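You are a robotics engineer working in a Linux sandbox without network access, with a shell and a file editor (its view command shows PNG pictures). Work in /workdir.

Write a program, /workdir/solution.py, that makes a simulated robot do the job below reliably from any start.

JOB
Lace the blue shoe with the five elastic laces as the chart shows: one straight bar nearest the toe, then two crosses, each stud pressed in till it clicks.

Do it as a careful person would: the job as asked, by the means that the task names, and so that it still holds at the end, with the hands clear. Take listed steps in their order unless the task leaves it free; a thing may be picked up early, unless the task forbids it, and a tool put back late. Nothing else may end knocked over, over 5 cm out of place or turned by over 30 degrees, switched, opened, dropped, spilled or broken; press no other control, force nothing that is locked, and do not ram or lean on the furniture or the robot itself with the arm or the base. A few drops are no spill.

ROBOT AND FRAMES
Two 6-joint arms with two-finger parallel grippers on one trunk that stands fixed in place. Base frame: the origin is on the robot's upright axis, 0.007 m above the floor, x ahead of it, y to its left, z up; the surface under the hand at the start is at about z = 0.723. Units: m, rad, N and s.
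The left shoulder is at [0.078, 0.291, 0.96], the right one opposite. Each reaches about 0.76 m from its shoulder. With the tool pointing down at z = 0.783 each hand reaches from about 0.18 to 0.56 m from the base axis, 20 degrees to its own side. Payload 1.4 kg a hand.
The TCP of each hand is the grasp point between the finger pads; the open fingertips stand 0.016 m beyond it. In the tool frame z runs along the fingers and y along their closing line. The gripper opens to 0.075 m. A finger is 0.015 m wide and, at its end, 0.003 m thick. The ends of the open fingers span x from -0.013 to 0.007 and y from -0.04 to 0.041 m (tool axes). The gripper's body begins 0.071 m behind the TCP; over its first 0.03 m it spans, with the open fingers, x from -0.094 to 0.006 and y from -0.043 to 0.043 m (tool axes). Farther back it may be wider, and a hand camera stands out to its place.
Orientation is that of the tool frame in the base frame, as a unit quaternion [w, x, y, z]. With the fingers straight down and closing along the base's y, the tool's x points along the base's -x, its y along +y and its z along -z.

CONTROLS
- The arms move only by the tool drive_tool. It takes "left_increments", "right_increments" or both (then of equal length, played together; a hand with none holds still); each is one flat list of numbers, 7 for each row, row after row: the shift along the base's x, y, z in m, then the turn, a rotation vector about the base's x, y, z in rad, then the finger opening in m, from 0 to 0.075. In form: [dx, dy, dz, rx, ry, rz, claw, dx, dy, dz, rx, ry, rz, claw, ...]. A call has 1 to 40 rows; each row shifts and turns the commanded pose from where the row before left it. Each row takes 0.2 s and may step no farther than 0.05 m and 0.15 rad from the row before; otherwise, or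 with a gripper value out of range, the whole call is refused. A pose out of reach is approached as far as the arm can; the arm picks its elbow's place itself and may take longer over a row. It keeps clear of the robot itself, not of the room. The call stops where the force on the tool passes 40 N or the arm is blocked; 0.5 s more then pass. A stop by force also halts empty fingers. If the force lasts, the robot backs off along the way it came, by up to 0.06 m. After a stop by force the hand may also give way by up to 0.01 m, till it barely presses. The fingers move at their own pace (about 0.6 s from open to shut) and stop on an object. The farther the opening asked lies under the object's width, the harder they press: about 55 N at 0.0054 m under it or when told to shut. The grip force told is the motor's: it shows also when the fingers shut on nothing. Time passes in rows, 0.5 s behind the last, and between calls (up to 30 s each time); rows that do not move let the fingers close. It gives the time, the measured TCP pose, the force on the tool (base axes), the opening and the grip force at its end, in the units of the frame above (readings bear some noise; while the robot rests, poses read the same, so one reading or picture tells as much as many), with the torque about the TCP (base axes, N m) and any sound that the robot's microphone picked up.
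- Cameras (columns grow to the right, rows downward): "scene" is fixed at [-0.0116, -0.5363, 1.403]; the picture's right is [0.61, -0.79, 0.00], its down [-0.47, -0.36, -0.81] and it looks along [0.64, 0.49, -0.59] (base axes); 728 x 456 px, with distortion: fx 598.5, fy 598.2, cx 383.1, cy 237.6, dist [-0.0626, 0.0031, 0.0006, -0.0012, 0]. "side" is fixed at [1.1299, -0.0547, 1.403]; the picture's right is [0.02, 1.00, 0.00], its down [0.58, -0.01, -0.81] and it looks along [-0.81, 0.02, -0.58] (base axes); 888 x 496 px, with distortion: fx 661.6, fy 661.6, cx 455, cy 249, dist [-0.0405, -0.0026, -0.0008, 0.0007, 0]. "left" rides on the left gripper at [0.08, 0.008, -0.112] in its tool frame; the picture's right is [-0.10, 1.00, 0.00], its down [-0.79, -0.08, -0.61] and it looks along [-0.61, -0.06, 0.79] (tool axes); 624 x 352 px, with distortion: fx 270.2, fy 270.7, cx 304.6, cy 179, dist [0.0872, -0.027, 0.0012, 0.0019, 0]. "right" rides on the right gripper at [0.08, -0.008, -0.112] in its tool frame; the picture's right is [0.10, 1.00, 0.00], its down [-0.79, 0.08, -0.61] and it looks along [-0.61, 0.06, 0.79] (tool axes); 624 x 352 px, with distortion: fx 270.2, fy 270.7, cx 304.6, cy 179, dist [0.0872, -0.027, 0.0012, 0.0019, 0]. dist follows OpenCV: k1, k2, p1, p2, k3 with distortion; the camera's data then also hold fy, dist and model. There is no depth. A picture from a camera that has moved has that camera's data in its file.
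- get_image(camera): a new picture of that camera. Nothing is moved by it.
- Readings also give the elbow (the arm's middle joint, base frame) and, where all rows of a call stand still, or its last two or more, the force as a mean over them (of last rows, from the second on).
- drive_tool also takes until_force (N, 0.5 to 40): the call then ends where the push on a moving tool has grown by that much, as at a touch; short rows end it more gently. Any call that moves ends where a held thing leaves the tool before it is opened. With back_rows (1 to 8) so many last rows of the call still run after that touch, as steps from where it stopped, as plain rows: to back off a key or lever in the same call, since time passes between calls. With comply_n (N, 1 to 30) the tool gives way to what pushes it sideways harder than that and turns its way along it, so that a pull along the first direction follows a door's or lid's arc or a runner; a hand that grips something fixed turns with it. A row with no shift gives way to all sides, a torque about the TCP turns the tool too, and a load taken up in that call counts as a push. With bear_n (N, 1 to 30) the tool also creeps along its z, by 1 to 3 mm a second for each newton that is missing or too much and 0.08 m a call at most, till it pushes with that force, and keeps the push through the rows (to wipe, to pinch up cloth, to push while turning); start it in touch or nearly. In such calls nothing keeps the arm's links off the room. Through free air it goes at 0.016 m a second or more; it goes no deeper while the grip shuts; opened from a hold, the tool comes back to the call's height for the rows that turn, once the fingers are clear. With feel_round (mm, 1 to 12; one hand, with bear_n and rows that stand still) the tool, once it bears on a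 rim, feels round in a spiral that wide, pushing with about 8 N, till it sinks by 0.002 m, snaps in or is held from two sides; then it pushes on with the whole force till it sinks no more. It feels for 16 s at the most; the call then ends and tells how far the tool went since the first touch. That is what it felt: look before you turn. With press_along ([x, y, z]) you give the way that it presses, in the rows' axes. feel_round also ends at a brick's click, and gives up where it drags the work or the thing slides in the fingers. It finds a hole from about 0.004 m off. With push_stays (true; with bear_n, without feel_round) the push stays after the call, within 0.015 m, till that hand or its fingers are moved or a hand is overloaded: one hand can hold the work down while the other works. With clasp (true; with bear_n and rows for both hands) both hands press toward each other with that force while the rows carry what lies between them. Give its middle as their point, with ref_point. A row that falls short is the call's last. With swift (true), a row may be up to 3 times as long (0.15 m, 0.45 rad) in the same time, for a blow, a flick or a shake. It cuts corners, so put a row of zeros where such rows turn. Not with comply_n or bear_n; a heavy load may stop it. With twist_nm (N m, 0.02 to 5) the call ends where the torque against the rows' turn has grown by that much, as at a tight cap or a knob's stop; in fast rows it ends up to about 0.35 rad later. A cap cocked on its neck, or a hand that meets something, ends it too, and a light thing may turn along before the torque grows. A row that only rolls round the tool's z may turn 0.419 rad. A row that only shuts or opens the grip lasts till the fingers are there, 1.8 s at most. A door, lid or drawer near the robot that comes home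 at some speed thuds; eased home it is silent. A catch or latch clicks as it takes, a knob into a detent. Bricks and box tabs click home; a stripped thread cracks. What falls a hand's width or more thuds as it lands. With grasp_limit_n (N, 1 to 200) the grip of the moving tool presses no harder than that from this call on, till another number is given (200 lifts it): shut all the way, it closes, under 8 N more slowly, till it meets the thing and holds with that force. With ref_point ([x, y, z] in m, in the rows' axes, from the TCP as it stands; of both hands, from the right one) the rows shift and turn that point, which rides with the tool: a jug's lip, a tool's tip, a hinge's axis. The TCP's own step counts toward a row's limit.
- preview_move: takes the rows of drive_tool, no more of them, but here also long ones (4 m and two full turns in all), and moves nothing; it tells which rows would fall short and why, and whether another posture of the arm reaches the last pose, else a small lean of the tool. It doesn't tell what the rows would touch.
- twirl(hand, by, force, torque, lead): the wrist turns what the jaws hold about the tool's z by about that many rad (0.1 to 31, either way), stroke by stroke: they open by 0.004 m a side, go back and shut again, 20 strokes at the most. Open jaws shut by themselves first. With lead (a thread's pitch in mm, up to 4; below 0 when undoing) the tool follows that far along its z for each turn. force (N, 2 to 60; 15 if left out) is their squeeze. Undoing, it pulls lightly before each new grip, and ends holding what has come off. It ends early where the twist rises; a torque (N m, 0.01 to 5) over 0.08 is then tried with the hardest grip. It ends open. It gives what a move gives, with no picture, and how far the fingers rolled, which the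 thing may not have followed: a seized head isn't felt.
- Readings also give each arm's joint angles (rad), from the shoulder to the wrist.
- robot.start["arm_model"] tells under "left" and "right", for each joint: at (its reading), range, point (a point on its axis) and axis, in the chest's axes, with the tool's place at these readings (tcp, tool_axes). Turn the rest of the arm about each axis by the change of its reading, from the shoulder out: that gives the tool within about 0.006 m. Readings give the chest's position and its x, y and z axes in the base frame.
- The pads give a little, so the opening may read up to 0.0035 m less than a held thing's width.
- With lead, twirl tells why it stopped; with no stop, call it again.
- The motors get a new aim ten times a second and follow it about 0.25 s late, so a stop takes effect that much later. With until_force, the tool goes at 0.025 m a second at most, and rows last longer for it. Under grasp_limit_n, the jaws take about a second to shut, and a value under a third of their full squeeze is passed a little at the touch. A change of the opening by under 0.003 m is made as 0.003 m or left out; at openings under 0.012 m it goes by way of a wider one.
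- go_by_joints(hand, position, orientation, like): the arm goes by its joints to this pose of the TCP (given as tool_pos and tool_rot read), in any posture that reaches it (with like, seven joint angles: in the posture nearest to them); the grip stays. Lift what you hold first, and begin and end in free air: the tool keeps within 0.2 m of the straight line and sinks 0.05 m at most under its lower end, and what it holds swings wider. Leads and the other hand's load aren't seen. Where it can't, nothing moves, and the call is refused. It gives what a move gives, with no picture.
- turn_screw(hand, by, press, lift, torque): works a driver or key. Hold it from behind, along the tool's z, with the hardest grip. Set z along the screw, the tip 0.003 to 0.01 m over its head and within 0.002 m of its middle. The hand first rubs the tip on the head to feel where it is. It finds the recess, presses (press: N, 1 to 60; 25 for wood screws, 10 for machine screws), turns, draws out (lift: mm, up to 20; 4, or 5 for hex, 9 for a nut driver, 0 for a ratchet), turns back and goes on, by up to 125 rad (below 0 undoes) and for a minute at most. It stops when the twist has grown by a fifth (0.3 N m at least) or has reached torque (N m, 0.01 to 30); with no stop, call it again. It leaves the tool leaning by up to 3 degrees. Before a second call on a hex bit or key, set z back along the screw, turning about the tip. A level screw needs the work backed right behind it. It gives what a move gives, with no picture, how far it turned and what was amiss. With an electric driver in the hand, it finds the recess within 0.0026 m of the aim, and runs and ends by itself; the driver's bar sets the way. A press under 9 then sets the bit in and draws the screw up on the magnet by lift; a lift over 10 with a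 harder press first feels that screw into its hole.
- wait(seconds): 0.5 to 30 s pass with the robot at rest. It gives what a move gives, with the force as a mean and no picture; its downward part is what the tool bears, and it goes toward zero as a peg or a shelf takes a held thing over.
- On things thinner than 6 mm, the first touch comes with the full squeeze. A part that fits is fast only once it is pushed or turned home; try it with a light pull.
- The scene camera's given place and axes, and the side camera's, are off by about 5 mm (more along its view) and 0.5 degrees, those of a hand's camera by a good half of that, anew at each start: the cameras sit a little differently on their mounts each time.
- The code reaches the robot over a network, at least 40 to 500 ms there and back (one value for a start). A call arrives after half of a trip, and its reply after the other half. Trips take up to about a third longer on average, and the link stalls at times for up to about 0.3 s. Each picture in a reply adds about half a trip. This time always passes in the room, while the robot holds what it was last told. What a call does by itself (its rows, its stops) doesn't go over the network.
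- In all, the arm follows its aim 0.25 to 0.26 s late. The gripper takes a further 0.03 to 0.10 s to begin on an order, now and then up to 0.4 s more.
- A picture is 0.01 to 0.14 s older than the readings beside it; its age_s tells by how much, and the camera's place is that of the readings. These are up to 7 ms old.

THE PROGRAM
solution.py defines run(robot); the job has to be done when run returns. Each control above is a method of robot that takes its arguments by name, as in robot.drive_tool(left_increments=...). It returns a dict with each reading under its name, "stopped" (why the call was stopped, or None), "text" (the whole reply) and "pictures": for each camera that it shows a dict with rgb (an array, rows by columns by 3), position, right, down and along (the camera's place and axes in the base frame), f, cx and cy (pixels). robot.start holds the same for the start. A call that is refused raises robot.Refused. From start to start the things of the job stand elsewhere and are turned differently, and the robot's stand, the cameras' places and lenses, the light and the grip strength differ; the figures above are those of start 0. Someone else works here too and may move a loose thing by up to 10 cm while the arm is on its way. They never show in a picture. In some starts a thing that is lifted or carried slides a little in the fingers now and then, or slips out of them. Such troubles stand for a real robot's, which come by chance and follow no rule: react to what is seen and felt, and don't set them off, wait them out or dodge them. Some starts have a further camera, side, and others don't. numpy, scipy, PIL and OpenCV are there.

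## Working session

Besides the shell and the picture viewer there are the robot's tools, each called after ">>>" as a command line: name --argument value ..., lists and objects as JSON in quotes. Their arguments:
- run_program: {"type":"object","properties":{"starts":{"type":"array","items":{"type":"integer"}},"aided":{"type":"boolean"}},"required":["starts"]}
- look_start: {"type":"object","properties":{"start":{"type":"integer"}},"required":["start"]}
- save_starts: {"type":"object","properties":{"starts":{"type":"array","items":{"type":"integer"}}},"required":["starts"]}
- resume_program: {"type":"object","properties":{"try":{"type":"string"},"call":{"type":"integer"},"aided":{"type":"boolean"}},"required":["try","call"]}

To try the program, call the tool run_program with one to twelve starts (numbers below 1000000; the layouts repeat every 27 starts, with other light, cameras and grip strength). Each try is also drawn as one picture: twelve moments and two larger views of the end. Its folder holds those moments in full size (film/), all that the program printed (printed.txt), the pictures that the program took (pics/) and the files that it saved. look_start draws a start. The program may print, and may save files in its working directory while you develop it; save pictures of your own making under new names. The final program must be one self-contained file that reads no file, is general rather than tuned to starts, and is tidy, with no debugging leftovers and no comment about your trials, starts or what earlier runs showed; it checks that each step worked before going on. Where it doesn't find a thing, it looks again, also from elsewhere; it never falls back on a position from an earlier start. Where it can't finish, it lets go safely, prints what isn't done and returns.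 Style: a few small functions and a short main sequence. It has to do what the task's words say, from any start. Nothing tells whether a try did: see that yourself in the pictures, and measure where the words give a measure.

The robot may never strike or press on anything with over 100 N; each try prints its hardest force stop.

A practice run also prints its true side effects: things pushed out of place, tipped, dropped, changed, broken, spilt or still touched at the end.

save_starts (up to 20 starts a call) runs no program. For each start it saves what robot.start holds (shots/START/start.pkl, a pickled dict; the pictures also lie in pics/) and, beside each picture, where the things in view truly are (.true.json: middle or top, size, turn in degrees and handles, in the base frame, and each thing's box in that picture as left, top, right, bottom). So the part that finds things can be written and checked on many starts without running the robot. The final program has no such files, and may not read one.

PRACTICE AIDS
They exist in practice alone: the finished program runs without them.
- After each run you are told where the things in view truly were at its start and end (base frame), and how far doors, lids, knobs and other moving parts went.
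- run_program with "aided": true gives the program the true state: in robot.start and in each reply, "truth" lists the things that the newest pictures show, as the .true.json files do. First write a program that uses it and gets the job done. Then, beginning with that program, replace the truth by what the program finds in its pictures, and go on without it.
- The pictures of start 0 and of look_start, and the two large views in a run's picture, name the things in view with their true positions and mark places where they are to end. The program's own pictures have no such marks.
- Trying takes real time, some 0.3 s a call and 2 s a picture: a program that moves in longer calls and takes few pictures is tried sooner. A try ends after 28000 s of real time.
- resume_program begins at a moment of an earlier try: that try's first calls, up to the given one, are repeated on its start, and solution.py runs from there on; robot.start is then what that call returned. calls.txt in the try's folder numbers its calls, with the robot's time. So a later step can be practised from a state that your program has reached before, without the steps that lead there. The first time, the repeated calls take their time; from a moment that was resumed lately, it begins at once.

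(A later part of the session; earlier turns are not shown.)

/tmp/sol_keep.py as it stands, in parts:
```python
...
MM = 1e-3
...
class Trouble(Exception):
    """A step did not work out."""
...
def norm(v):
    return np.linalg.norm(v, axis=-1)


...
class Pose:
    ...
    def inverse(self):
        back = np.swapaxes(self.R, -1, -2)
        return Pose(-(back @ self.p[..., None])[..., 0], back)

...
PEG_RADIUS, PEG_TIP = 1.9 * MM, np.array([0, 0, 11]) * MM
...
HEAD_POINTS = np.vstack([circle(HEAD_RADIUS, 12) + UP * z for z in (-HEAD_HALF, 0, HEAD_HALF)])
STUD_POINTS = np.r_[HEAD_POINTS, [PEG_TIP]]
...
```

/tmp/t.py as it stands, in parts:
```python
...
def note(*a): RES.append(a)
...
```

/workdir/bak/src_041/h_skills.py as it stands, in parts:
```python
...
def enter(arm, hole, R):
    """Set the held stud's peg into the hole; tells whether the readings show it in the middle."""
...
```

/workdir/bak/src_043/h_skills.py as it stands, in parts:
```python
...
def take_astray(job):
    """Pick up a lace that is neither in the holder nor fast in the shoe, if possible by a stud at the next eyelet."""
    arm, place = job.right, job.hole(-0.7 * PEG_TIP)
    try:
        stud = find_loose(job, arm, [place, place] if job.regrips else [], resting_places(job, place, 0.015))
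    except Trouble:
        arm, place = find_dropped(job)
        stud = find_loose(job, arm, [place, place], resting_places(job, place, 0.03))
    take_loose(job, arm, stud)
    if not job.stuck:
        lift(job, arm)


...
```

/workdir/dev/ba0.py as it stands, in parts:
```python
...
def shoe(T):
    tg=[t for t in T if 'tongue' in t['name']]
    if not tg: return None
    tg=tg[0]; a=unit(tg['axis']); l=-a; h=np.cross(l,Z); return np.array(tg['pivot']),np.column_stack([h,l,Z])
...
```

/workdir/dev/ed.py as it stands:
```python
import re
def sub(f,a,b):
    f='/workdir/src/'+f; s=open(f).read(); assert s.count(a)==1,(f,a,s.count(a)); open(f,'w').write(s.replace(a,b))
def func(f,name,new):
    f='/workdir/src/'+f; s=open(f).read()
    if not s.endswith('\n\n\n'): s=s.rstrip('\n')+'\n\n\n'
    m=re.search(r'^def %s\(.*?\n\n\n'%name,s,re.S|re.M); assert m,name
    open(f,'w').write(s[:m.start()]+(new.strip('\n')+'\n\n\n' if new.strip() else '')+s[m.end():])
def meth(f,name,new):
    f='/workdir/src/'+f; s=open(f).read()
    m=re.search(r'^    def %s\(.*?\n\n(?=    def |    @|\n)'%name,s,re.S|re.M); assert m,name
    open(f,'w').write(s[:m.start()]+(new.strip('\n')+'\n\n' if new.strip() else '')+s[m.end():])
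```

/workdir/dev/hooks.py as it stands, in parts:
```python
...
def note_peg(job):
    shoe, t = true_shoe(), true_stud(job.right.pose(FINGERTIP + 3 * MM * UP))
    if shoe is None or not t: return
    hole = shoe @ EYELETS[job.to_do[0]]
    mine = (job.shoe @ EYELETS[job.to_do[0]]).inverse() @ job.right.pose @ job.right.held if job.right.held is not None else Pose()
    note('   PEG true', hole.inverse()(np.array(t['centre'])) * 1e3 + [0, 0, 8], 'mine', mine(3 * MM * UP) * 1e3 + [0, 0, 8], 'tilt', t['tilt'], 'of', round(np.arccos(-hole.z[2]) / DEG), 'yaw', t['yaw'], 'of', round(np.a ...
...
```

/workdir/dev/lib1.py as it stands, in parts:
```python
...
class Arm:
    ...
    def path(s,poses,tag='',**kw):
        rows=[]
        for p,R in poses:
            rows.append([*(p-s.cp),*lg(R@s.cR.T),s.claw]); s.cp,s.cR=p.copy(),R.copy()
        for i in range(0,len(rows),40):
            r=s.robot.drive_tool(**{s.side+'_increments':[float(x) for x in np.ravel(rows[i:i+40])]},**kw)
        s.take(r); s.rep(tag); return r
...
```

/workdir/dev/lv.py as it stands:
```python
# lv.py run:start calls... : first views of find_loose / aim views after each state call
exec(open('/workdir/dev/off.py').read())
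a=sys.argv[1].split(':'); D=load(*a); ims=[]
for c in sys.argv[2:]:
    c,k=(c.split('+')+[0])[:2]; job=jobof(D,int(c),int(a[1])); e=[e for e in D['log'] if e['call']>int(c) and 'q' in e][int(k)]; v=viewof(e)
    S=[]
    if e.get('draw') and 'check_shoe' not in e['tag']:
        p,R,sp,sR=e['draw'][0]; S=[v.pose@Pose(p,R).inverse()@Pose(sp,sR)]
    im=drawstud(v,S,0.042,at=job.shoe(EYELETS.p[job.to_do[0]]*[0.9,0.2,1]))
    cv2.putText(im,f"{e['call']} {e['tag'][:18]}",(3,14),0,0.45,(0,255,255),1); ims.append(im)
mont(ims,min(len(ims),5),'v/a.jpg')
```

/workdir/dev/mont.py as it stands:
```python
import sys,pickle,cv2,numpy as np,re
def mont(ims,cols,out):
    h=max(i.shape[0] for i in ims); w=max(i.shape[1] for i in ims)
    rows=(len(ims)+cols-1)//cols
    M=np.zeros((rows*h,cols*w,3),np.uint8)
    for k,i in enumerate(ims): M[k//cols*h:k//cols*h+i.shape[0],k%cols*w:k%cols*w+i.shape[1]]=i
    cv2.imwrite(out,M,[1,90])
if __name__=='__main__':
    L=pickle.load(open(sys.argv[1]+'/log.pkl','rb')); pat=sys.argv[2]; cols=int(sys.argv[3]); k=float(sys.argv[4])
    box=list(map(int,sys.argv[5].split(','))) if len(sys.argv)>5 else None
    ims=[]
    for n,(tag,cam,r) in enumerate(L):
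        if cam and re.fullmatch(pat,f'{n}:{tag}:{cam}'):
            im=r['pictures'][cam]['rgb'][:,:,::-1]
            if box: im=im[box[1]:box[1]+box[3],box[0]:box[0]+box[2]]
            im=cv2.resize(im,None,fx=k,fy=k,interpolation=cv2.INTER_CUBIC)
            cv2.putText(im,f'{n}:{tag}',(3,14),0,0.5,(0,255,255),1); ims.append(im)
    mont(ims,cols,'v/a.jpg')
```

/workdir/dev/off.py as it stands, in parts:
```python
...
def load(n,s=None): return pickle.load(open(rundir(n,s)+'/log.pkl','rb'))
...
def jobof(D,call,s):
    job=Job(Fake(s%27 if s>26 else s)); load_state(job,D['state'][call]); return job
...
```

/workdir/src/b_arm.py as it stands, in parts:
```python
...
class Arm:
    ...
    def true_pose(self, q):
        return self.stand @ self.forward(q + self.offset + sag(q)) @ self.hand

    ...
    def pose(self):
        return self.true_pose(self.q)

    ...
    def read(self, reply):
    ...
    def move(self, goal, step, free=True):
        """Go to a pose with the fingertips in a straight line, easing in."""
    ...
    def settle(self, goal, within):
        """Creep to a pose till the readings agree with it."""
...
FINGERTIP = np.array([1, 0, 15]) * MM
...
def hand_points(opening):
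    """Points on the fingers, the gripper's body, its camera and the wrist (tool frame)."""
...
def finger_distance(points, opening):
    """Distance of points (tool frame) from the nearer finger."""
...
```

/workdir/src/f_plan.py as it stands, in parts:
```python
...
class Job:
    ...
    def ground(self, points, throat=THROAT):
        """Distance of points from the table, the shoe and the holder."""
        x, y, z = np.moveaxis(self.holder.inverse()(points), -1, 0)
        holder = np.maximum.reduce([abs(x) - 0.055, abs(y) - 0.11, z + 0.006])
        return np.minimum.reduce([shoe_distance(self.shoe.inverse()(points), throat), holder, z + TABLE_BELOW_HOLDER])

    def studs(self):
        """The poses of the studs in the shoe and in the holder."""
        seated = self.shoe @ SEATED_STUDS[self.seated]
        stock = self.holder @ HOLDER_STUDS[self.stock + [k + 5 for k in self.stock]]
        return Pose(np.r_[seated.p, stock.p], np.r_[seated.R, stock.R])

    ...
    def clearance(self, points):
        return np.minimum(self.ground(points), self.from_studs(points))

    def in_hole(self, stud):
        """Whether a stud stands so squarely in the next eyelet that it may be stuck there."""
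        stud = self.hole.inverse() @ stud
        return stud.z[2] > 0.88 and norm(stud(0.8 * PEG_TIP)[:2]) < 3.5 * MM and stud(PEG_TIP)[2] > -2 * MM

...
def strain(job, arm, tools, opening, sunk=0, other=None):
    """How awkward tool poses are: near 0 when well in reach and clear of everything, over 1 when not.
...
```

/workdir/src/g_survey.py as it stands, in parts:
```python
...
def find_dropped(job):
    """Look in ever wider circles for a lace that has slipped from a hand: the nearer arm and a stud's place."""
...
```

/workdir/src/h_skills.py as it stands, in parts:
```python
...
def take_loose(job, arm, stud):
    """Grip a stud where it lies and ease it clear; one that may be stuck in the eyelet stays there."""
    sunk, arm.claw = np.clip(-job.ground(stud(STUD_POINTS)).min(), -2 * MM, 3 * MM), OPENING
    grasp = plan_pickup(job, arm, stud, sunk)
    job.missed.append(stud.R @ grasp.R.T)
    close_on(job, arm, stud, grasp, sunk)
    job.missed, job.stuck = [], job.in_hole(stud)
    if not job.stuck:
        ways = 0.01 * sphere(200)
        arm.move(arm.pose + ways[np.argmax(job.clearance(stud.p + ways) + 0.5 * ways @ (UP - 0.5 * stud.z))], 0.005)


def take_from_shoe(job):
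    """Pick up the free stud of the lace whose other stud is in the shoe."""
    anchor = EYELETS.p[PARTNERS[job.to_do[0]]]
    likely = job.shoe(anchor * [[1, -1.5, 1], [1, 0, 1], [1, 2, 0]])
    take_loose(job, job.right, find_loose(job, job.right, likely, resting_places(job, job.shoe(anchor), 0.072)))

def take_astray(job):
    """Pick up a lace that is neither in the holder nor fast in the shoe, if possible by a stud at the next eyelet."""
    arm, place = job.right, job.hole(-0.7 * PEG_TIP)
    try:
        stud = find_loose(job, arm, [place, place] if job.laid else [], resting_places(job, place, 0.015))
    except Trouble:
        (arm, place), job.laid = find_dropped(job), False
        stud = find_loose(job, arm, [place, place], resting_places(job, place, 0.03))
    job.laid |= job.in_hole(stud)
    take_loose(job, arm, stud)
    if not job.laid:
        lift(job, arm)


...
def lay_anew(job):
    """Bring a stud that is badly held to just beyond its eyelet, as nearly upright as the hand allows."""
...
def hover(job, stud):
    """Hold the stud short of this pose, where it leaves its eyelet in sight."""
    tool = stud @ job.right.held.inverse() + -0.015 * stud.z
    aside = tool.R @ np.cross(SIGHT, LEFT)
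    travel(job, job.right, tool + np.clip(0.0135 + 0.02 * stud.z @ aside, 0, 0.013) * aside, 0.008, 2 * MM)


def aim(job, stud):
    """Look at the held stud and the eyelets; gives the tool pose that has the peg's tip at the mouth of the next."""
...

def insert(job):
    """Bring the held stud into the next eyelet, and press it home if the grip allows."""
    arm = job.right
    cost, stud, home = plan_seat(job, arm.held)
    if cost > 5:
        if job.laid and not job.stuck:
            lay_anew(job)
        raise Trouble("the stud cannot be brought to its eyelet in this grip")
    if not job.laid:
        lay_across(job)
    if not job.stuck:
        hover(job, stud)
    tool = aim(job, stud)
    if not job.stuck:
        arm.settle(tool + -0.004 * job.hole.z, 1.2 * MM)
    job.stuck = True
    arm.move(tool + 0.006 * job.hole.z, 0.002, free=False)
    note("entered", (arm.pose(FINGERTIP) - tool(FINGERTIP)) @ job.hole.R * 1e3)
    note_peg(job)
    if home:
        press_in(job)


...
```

View /workdir/v/a.jpg

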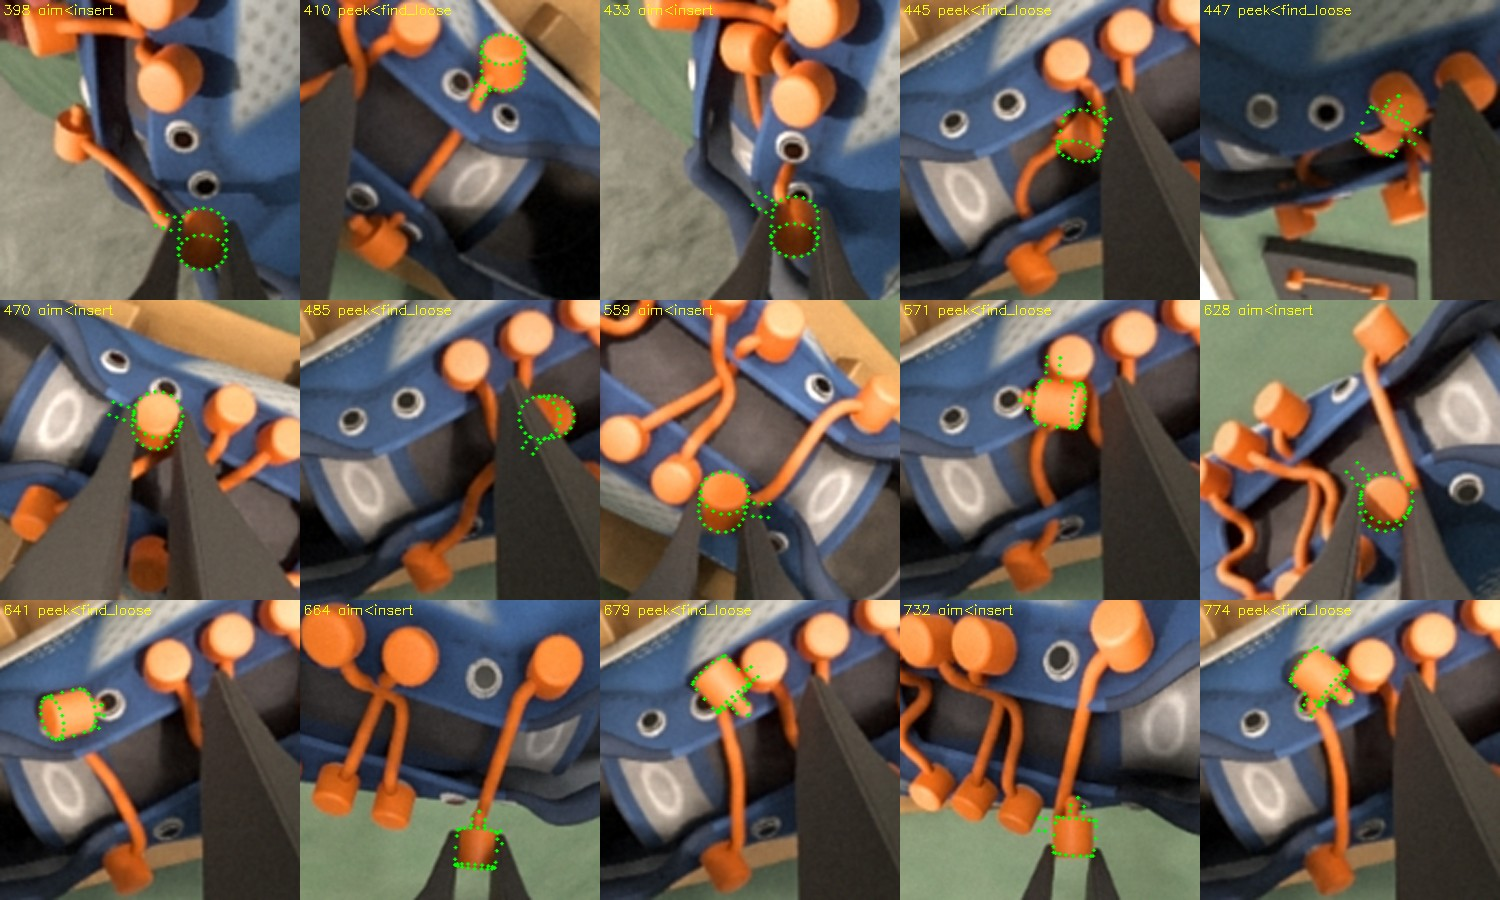

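```bash
cd /workdir && cat > dev/en.py <<'E'
import glob,re,sys,numpy as np
ok=[]
for f in sorted(glob.glob(f'/workdir/runs/{sys.argv[1]}_*/out.txt')):
    for b in open(f).read().split('==== STATE')[1:]:
        m=re.search(r'^aim (\d) (\[.*?\]) (\[.*?\]).*home True(.*)',b,re.M)
        if not m or 'entered' not in b or '043_start42' in f: continue
        after=b[b.index('entered'):]; e=np.array(re.search(r'entered \[(.*?)\]',after)[1].split(),float)
        t=re.search(r'PEG true \[(.*?)\] mine \[(.*?)\]',after)
        G=[np.array(x.split(),float).round().astype(int).tolist() for x in re.findall(r'pressed \[.*?\] \[(.*?)\]',after)]
        n=len(eval(re.search(r'seated (\[.*?\])',b)[1]))
        if 'snap' in after and 'stuck' not in m[4]: ok.append(e)
        if 'snap' not in after or np.hypot(*e[:2])>2.3: print(f.split('/')[3],b.split()[0],'n',n,'e',m[1],m[2],'SNAP'*('snap' in after),'stuck'*('stuck' in m[4]),'ent',e.round(1),'true',t and np.array(t[1].split(),float).round(1),'mine',t and np.array(t[2].split(),float).round(1),G[:4])
ok=np.array(ok); print(len(ok),ok.mean(0),ok.std(0))
E
python dev/en.py "04[236]"; awk '/STATE 394/,/STATE 408/' runs/046_start45/out.txt | grep -A9 "^aim" | cut -c1-130
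```

```text
042_start34 595 n 9 e 4 [] SNAP stuck ent [-2.9 -2.7  0.8] true [-0.2 -1.2 -0.9] mine [-2.9 -1.9  0.8] [[2, 1, 5]]
042_start35 195 n 2 e 2 [1] SNAP  ent [ 0.5 -2.4 -2.3] true [0.  0.8 1.6] mine [ 0.8 -1.5 -2.2] [[1, 0, 2], [1, -1, 5]]
042_start35 541 n 9 e 9 [9] SNAP  ent [2.1 1.2 1. ] true [ 1.2 -0.9  0.5] mine [1.  0.8 1. ] [[-1, 1, 3], [-2, 2, 5], [-4, 8, 10]]
042_start37 352 n 5 e 7 [7]   ent [3.5 4.  2. ] true [2.  3.2 1.3] mine [3.3 4.3 1.9] [[0, 1, 1], [1, 1, 3], [1, 3, 5], [2, 4, 7]]
042_start38 199 n 3 e 6 [1] SNAP  ent [-2.2  1.7  1.2] true [0.4 0.3 0.6] mine [-2.1  2.9  1.1] [[0, 1, 4]]
042_start40 612 n 9 e 4 []  stuck ent [-1.8 -0.5 -1.8] true [-2.4  1.6  0.4] mine [-1.8  0.4 -1.7] [[1, 0, 3], [0, -2, 6], [0, -3, 8], [0, -7, 13]]
043_start39 459 n 7 e 3 [] SNAP stuck ent [-2.   1.2  0.5] true [ 0.1 -0.2  1. ] mine [-2.   1.2  0.5] [[2, -1, 4]]
043_start41 681 n 9 e 9 [] SNAP  ent [ 3.3 -0.6 -0.3] true [ 5.1  0.2 -1.1] mine [ 4.2 -0.7 -0.2] [[-3, 2, 5], [-3, 2, 6], [-3, 3, 8], [-5, 2, 11]]
043_start44 581 n 9 e 4 [] SNAP  ent [-0.6 -2.2  1. ] true [-0.7 -2.  -0.4] mine [-0.6 -2.2  1. ] [[0, 0, 2], [0, -1, 6]]
043_start46 377 n 6 e 9 [9]   ent [-0.6 -0.4 -1.6] true [-0.9  1.8 -0.4] mine [-1.2 -0.8 -1.6] [[0, 4, 4], [0, 8, 8], [-1, 9, 10]]
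043_start46 556 n 6 e 9 []   ent [-0.7  1.   6. ] true [10.8 33.6 14.8] mine [-0.7  1.   6. ] [[0, 8, 8], [1, 14, 14]]
046_start45 187 n 2 e 7 [1, 6, 7] SNAP  ent [0.5 3.1 1.7] true [0.5 1.9 0.9] mine [1.  3.1 1.8] [[0, 0, 1], [1, 0, 4], [2, 1, 5], [3, 2, 8]]
046_start45 394 n 6 e 9 [8, 9]   ent [-0.8  5.2  2.1] true [-1.5  7.3  0.1] mine [-0.8  5.6  2.1] [[-3, 2, 3]]
046_start47 128 n 1 e 0 [0]   ent [-0.8 -4.   1.2] true [ 0.3 -5.7 -1. ] mine [-0.4 -3.9  1.1] [[0, 0, 0], [-1, -1, 1], [-1, -4, 3], [-1, -4, 4]]
046_start48 219 n 3 e 6 []   ent [-0.1  0.   3.5] true [-0.2  0.8  1.3] mine [-0.1 -0.   3.5] [[1, 2, 2], [2, 4, 5]]
046_start48 367 n 5 e 7 []   ent [-3.  -2.8  2.8] true [-1.9 -4.4  1.4] mine [-3.  -3.7  2.8] [[2, 3, 3], [3, 5, 5]]
046_start49 216 n 3 e 1 []   ent [-0.2 -0.5  3.6] true [-0.7 -0.3  2.5] mine [-0.2 -0.5  3.6] [[0, -1, 1]]
046_start52 458 n 7 e 8 [8] SNAP  ent [ 0.1  2.3 -0.2] true [0.  0.9 0.8] mine [-0.4  1.6 -0.5] [[1, 0, 3], [0, 1, 4], [0, 1, 6]]
046_start53 128 n 1 e 0 [0, 7]   ent [-1.7  0.8  4. ] true [-0.1 -1.4  3.3] mine [-0.6  0.4  4.2] [[0, -1, 1]]
200 [-0.2051  0.2311  0.7965] [0.61384932 0.95305445 1.23009461]
aim 9 [8, 9] [-0.33  0.12 -0.29] cost 0.226 home True turn [0. 0. 0.] 
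   PEG true [  0.11   0.1  -11.67] mine [ -0.37  -0.28 -10.29] tilt 49 of 49 yaw 169.0 of 56 shoe [ 505. -192.  800.] w 0.01
  [399] r t=971.9 lag [-13 -47  20 -27  25 -23] F [9.7, 8.8, -1.1] w 0.01 50.9  
settle [3.13 2.43 0.86] [ 2.57 10.33 -6.31  7.51 -1.3   5.55]
  [400] r t=973.5 lag [-11 -36   0 -13  25 -16] F [9.2, 8.9, -1.2] w 0.01 51.3  
settle [ 0.47 -0.8  -0.22] [-0.34 -9.01 15.84 -9.92 -1.42 -3.49]
  [401] r t=976.4 lag [-23  28   6 -32 -19 -11] F [0.3, 5.0, 4.2] w 0.01 50.9  
entered [-0.79  5.15  2.12]
   PEG true [-1.53  7.33  0.12] mine [-0.85  5.63  2.1 ] tilt 50 of 49 yaw 171.0 of 56 shoe [ 505. -192.  800.] w 0.01
  [402] r t=978.6 lag [-47  73  26 -23 -55  20] F [-1.9, 7.7, 10.4] w 0.01 51.4  
```

```bash
cd /workdir && cat > /tmp/e.py <<'E'
exec(open('/workdir/dev/ed.py').read())
sub('h_skills.py','''        (arm, place), job.laid = find_dropped(job), False
''','''        arm, place = find_dropped(job)
''')
sub('h_skills.py','job.laid |= job.in_hole(stud)','job.laid = job.in_hole(stud)')
sub('h_skills.py','''    if not job.stuck:
        hover(job, stud)
    tool = aim(job, stud)
    if not job.stuck:
        arm.settle(tool + -0.004 * job.hole.z, 1.2 * MM)
    job.stuck = True
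    arm.move(tool + 0.006 * job.hole.z, 0.002, free=False)
    note("entered", (arm.pose(FINGERTIP) - tool(FINGERTIP)) @ job.hole.R * 1e3)
    note_peg(job)
''','''    if job.stuck:
        arm.move(aim(job, stud) + 0.006 * job.hole.z, 0.002, free=False)
        note("entered", np.zeros(3))
    else:
        hover(job, stud)
        enter(job, aim(job, stud))
''')
sub('h_skills.py','''def insert(job):''','''def enter(job, tool):
    """Set the peg into the eyelet; where it slides off the rim instead, raise it and try again."""
    arm, hole = job.right, job.hole
    for _ in range(3):
        arm.settle(tool + -0.004 * hole.z, 1.2 * MM)
        arm.move(tool + 0.006 * hole.z, 0.002, free=False)
        gone = ((arm.pose @ arm.held)(PEG_TIP) - (tool @ arm.held)(PEG_TIP)) @ hole.R
        note("entered", gone * 1e3)
        note_peg(job)
        job.stuck = arm.clicked or norm(gone[:2]) < 3.4 * MM
        if job.stuck:
            return
        arm.move(arm.pose + -(gone[2] + 0.006) * hole.z, 0.003)
    raise Trouble("the peg keeps missing its eyelet")


def insert(job):''')
E
python /tmp/e.py; python dev/lv.py 46:52 505 520 520+1 520+3 603 631 663 700 736 736+1; grep STATE runs/046_start52/out.txt | sed -n 26,33p
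```

```text
==== STATE 471 seated [0, 5, 2, 6, 1, 7, 4, 8]
==== STATE 489 seated [0, 5, 2, 6, 1, 7, 4, 8]
==== STATE 507 seated [0, 5, 2, 6, 1, 7, 4, 8]
==== STATE 520 seated [0, 5, 2, 6, 1, 7, 4, 8, 3]
==== STATE 560 seated [0, 5, 2, 6, 1, 7, 4, 8, 3]
==== STATE 603 seated [0, 5, 2, 6, 1, 7, 4, 8, 3]
==== STATE 631 seated [0, 5, 2, 6, 1, 7, 4, 8, 3]
==== STATE 656 seated [0, 5, 2, 6, 1, 7, 4, 8, 3]Traceback (most recent call last):
  File "/workdir/dev/lv.py", line 5, in <module>
    c,k=(c.split('+')+[0])[:2]; job=jobof(D,int(c),int(a[1])); e=[e for e in D['log'] if e['call']>int(c) and 'q' in e][int(k)]; v=viewof(e)
                                    ~~~~~^^^^^^^^^^^^^^^^^^^^
  File "<string>", line 29, in jobof
KeyError: 505
```

View /workdir/v/a.jpg

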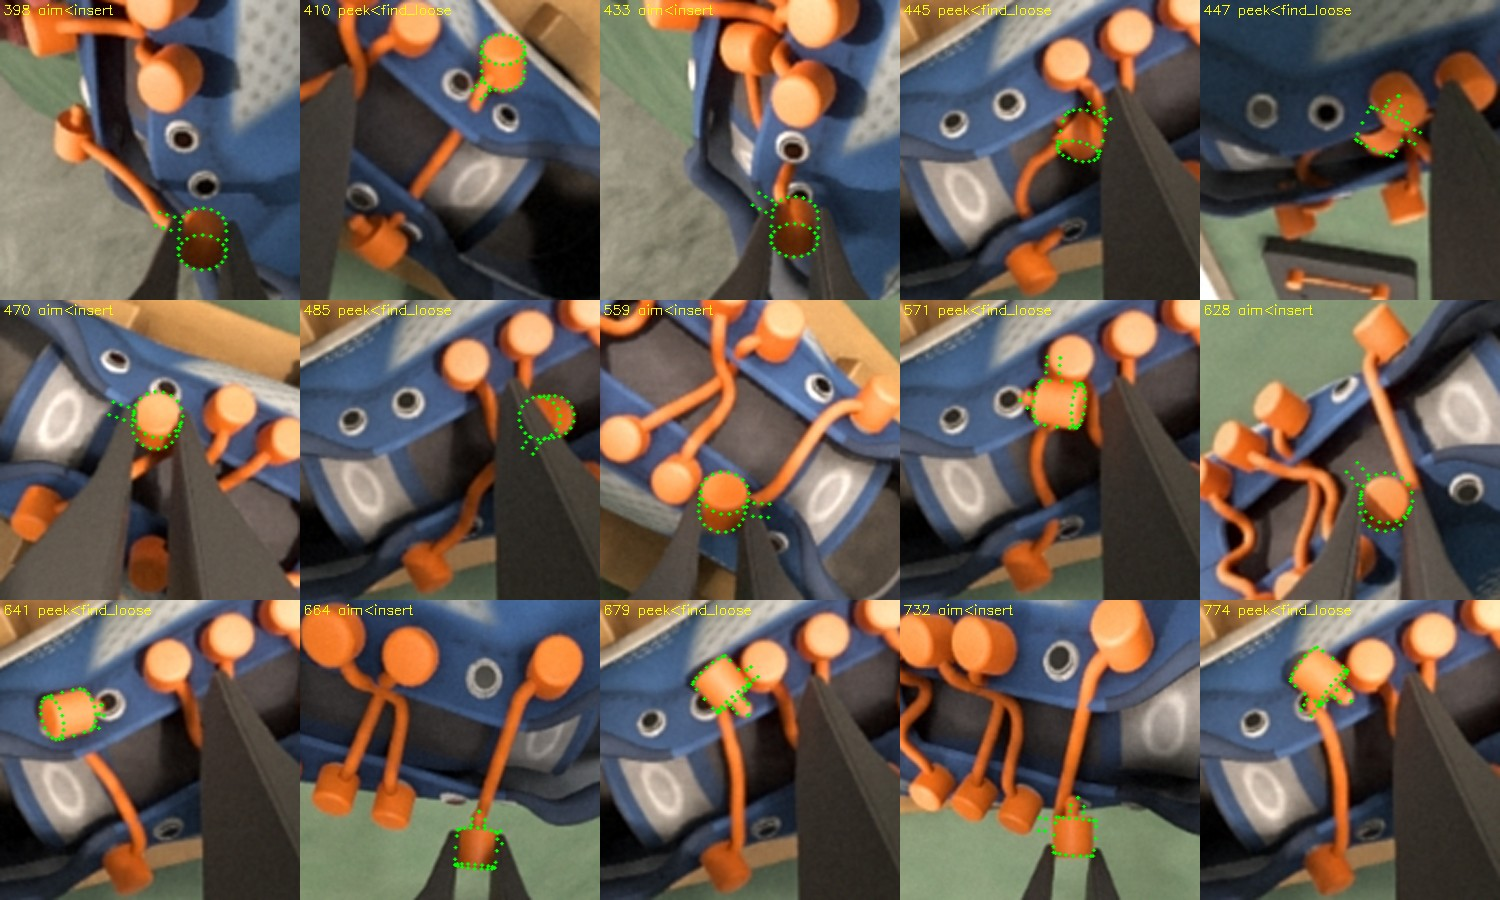

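```bash
cd /workdir && python dev/lv.py 46:52 507 520 520+1 520+3 603 631 663 700 736 736+1 && python -c "
import cv2; im=cv2.imread('v/a.jpg'); cv2.imwrite('v/b.jpg',cv2.resize(im,None,fx=0.85,fy=0.85,interpolation=cv2.INTER_AREA))"; awk '/STATE 656/,/STATE 663/' runs/046_start52/out.txt | cut -c1-420 | head -6
```

```text
==== STATE 656 seated [0, 5, 2, 6, 1, 7, 4, 8, 3]
   best to lay the stud down 0.628
   best for the right hand to get there 1.437
  [657] r t=1781.1 lag [-274 -412  259 -307 -991  165] F [5.1, 2.3, -0.1] w 0.008 0.0 stopped in row 7 (right hand): the force on the tool passed its limit at 53 N (the readings are from after the stop); the commanded pose is now the measured one ['stops so far: 1, the hardest at 53 N', 'stopped in row 7 (right hand): the force on the tool passed its limit at 53 N (the readings are from after the stop); the commanded
!!!! TROUBLE the right arm was stopped drive<follow<travel<lay_anew<insert<seat
  [659] r t=1783.3 lag [ 4  3 -1 -2  2 -4] F [-0.7, -0.1, 0.8] w 0.013 0.0  ['stops so far: 1, the hardest at 53 N']
```

View /workdir/v/b.jpg

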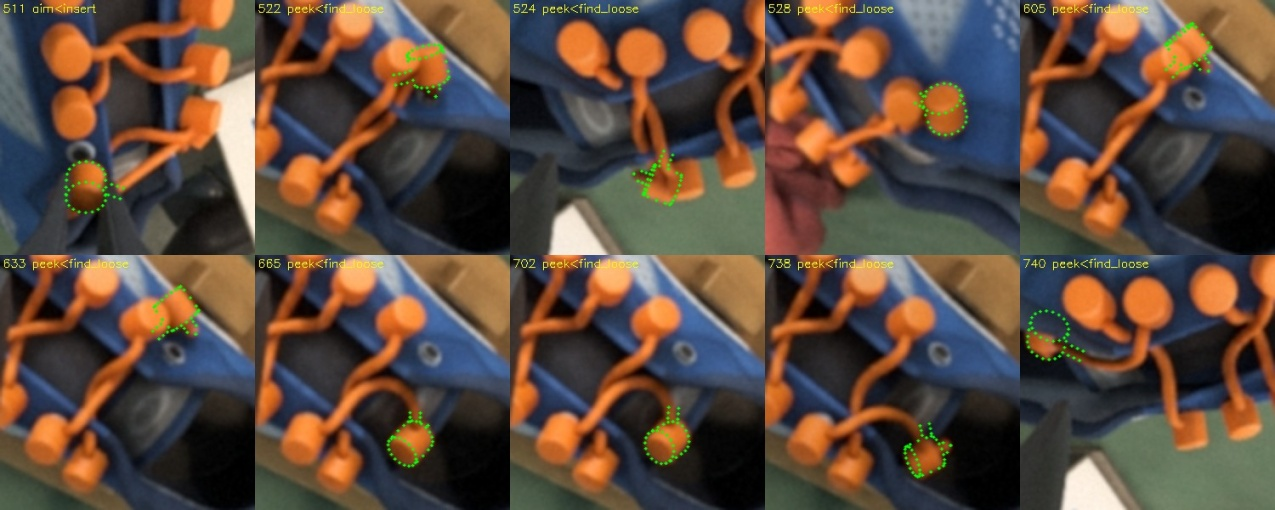

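```bash
cd /workdir && cat > /tmp/t.py <<'E'
exec(open('/workdir/dev/off.py').read())
D=load(46,52); job=jobof(D,656,52); arm=job.right; arm.width=0.01
for m in D['mov']:
    if 652<=m['call']<=657:
        t=arm.true_pose(m['q']); L=job.shoe.inverse()@t; P=hand_points(0.01); g=job.ground(t(P))
        print(m['call'],L(FINGERTIP)*1e3,'z',L.z,'x',L.x,'min',g.min()*1e3,P[g.argmin()]*1e3,'studs',finger_distance(t.inverse()(job.studs()(HEAD_POINTS).reshape(-1,3)),0.01).min()*1e3,m['q'],((m['command']-m['q'])*1e3).round())
def fol(path,free=True):
    for q in path[:12]:
        t=arm.true_pose(q); L=job.shoe.inverse()@t; P=hand_points(0.01); g=job.ground(t(P))
        print(L(FINGERTIP)*1e3,L.z,round(g.min()*1e3,1),P[g.argmin()]*1e3,round(job.clearance((t@arm.held)(STUD_POINTS)).min()*1e3,1),strain(job,arm,t[None],0.01))
    print(len(path),(job.shoe.inverse()@arm.true_pose(path[-1])).z)
arm.follow=fol; lay_anew(job)
E
python /tmp/t.py; awk '/STATE 631/,/STATE 656/' runs/046_start52/out.txt | tail -12 | cut -c1-150
```

```text
653 [67.5  33.38 28.11] z [ 0.21 -0.91 -0.36] x [ 0.77 -0.07  0.63] min 0.8551462955665137 [-4.  5. 16.] studs 6.871385056201978 [ 0.38  1.25  0.97  1.41  2.75 -1.95] [-10. -40. -10. -22.  29. -20.]
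654 [68.11 33.86 28.03] z [ 0.22 -0.91 -0.36] x [ 0.77 -0.07  0.63] min 1.1248684894747594 [-4.  5. 16.] studs 7.512389670314684 [ 0.39  1.25  0.97  1.4   2.76 -1.96] [ -6. -18. -12.   1.  12.  -6.]
656 [66.08 35.76 34.07] z [ 0.21 -0.91 -0.36] x [ 0.77 -0.07  0.63] min 5.625687696379436 [-4. -5. 16.] studs 5.82623950999987 [ 0.39  1.26  0.93  1.47  2.75 -1.92] [ 19.  30. -25.  11. -24.  13.]
657 [78.87 39.5  35.84] z [ 0.15 -0.83 -0.54] x [ 0.66 -0.32  0.68] min 8.521078746570474 [ 7.   7.7 16. ] studs 14.2052379582009 [ 0.37  1.3   0.71  1.51  2.56 -1.84] [-274. -412.  259. -307. -991.  165.]
   best to lay the stud down 0.628
   best for the right hand to get there 1.437
[66.16 35.74 34.15] [ 0.2  -0.91 -0.37] 5.8 [-4. -5. 16.] 3.8 [1.]
[68.03 36.41 33.81] [ 0.18 -0.89 -0.41] 6.5 [-4.  5. 16.] 3.9 [1.49]
[73.73 38.58 32.45] [ 0.16 -0.86 -0.49] 7.1 [-4.   7.7 16. ] 4.0 [1.49]
[81.5  41.35 31.25] [ 0.15 -0.8  -0.57] 7.3 [ 7.   7.7 16. ] 4.7 [1.49]
[90.75 44.27 30.96] [ 0.14 -0.73 -0.67] 7.6 [ 7.   7.7 16. ] 5.7 [2.61]
[89.53 42.81 32.45] [ 0.11 -0.64 -0.76] 6.3 [ 7.   7.7 16. ] 4.5 [4.07]
[86.9  40.9  34.63] [ 0.08 -0.54 -0.84] 5.0 [ 7.   7.7 16. ] 3.4 [4.09]
[84.72 39.32 37.23] [ 0.06 -0.43 -0.9 ] 4.4 [ 7.   7.7 16. ] 2.0 [4.11]
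[71.81 35.36 39.45] [ 0.01 -0.32 -0.95] 4.8 [ 7.   7.7 16. ] 1.6 [1.46]
[72.57 35.31 40.15] [ 0.03 -0.21 -0.98] 4.5 [ 7.   7.7 16. ] 0.8 [0.34]
[73.21 35.27 40.75] [ 0.06 -0.12 -0.99] 4.3 [ 7.   7.7 16. ] 0.3 [0.17]
[73.68 35.24 41.19] [ 0.08 -0.04 -1.  ] 4.3 [ 7.   7.7 16. ] -0.1 [0.12]
14 [ 0.1   0.02 -1.  ]
settle [-1.76 -0.47  1.04] [-0.41  4.21  0.37  1.1  -0.76  7.21]
refind [-1.25  0.48  0.14] 1.027
  [651] r t=1772.1 lag [-10  25 -14 -17  27 -21] F [-8.2, -4.0, 2.7] w 0.02 0.2  
settle [-0.05 -0.18  0.19] [-0.26  3.59 -6.35  3.59 -1.42  8.57]
refind [0. 0. 0.] 0.991
  [653] r t=1774.4 lag [-10 -40 -10 -22  29 -20] F [-1.7, 0.9, -3.0] w 0.02 0.1  
settle [ 0.04 -0.32  0.31] [-0.67  4.05 -8.46  5.36 -2.86  4.12]
  [654] r t=1776.4 lag [ -6 -18 -12   1  12  -6] F [4.3, 4.7, 0.4] w 0.01 56.1  
held [ 2.49  0.   13.27] [ 0.99 -0.    0.17] 0.486 moved 0.4
   ERR true-believed [-0.24 -1.29  2.21] tilt 123 vs 124
  [656] r t=1779.0 lag [ 19  30 -25  11 -24  13] F [-9.1, -10.1, 3.1] w 0.01 55.6  
==== STATE 656 seated [0, 5, 2, 6, 1, 7, 4, 8, 3]
```

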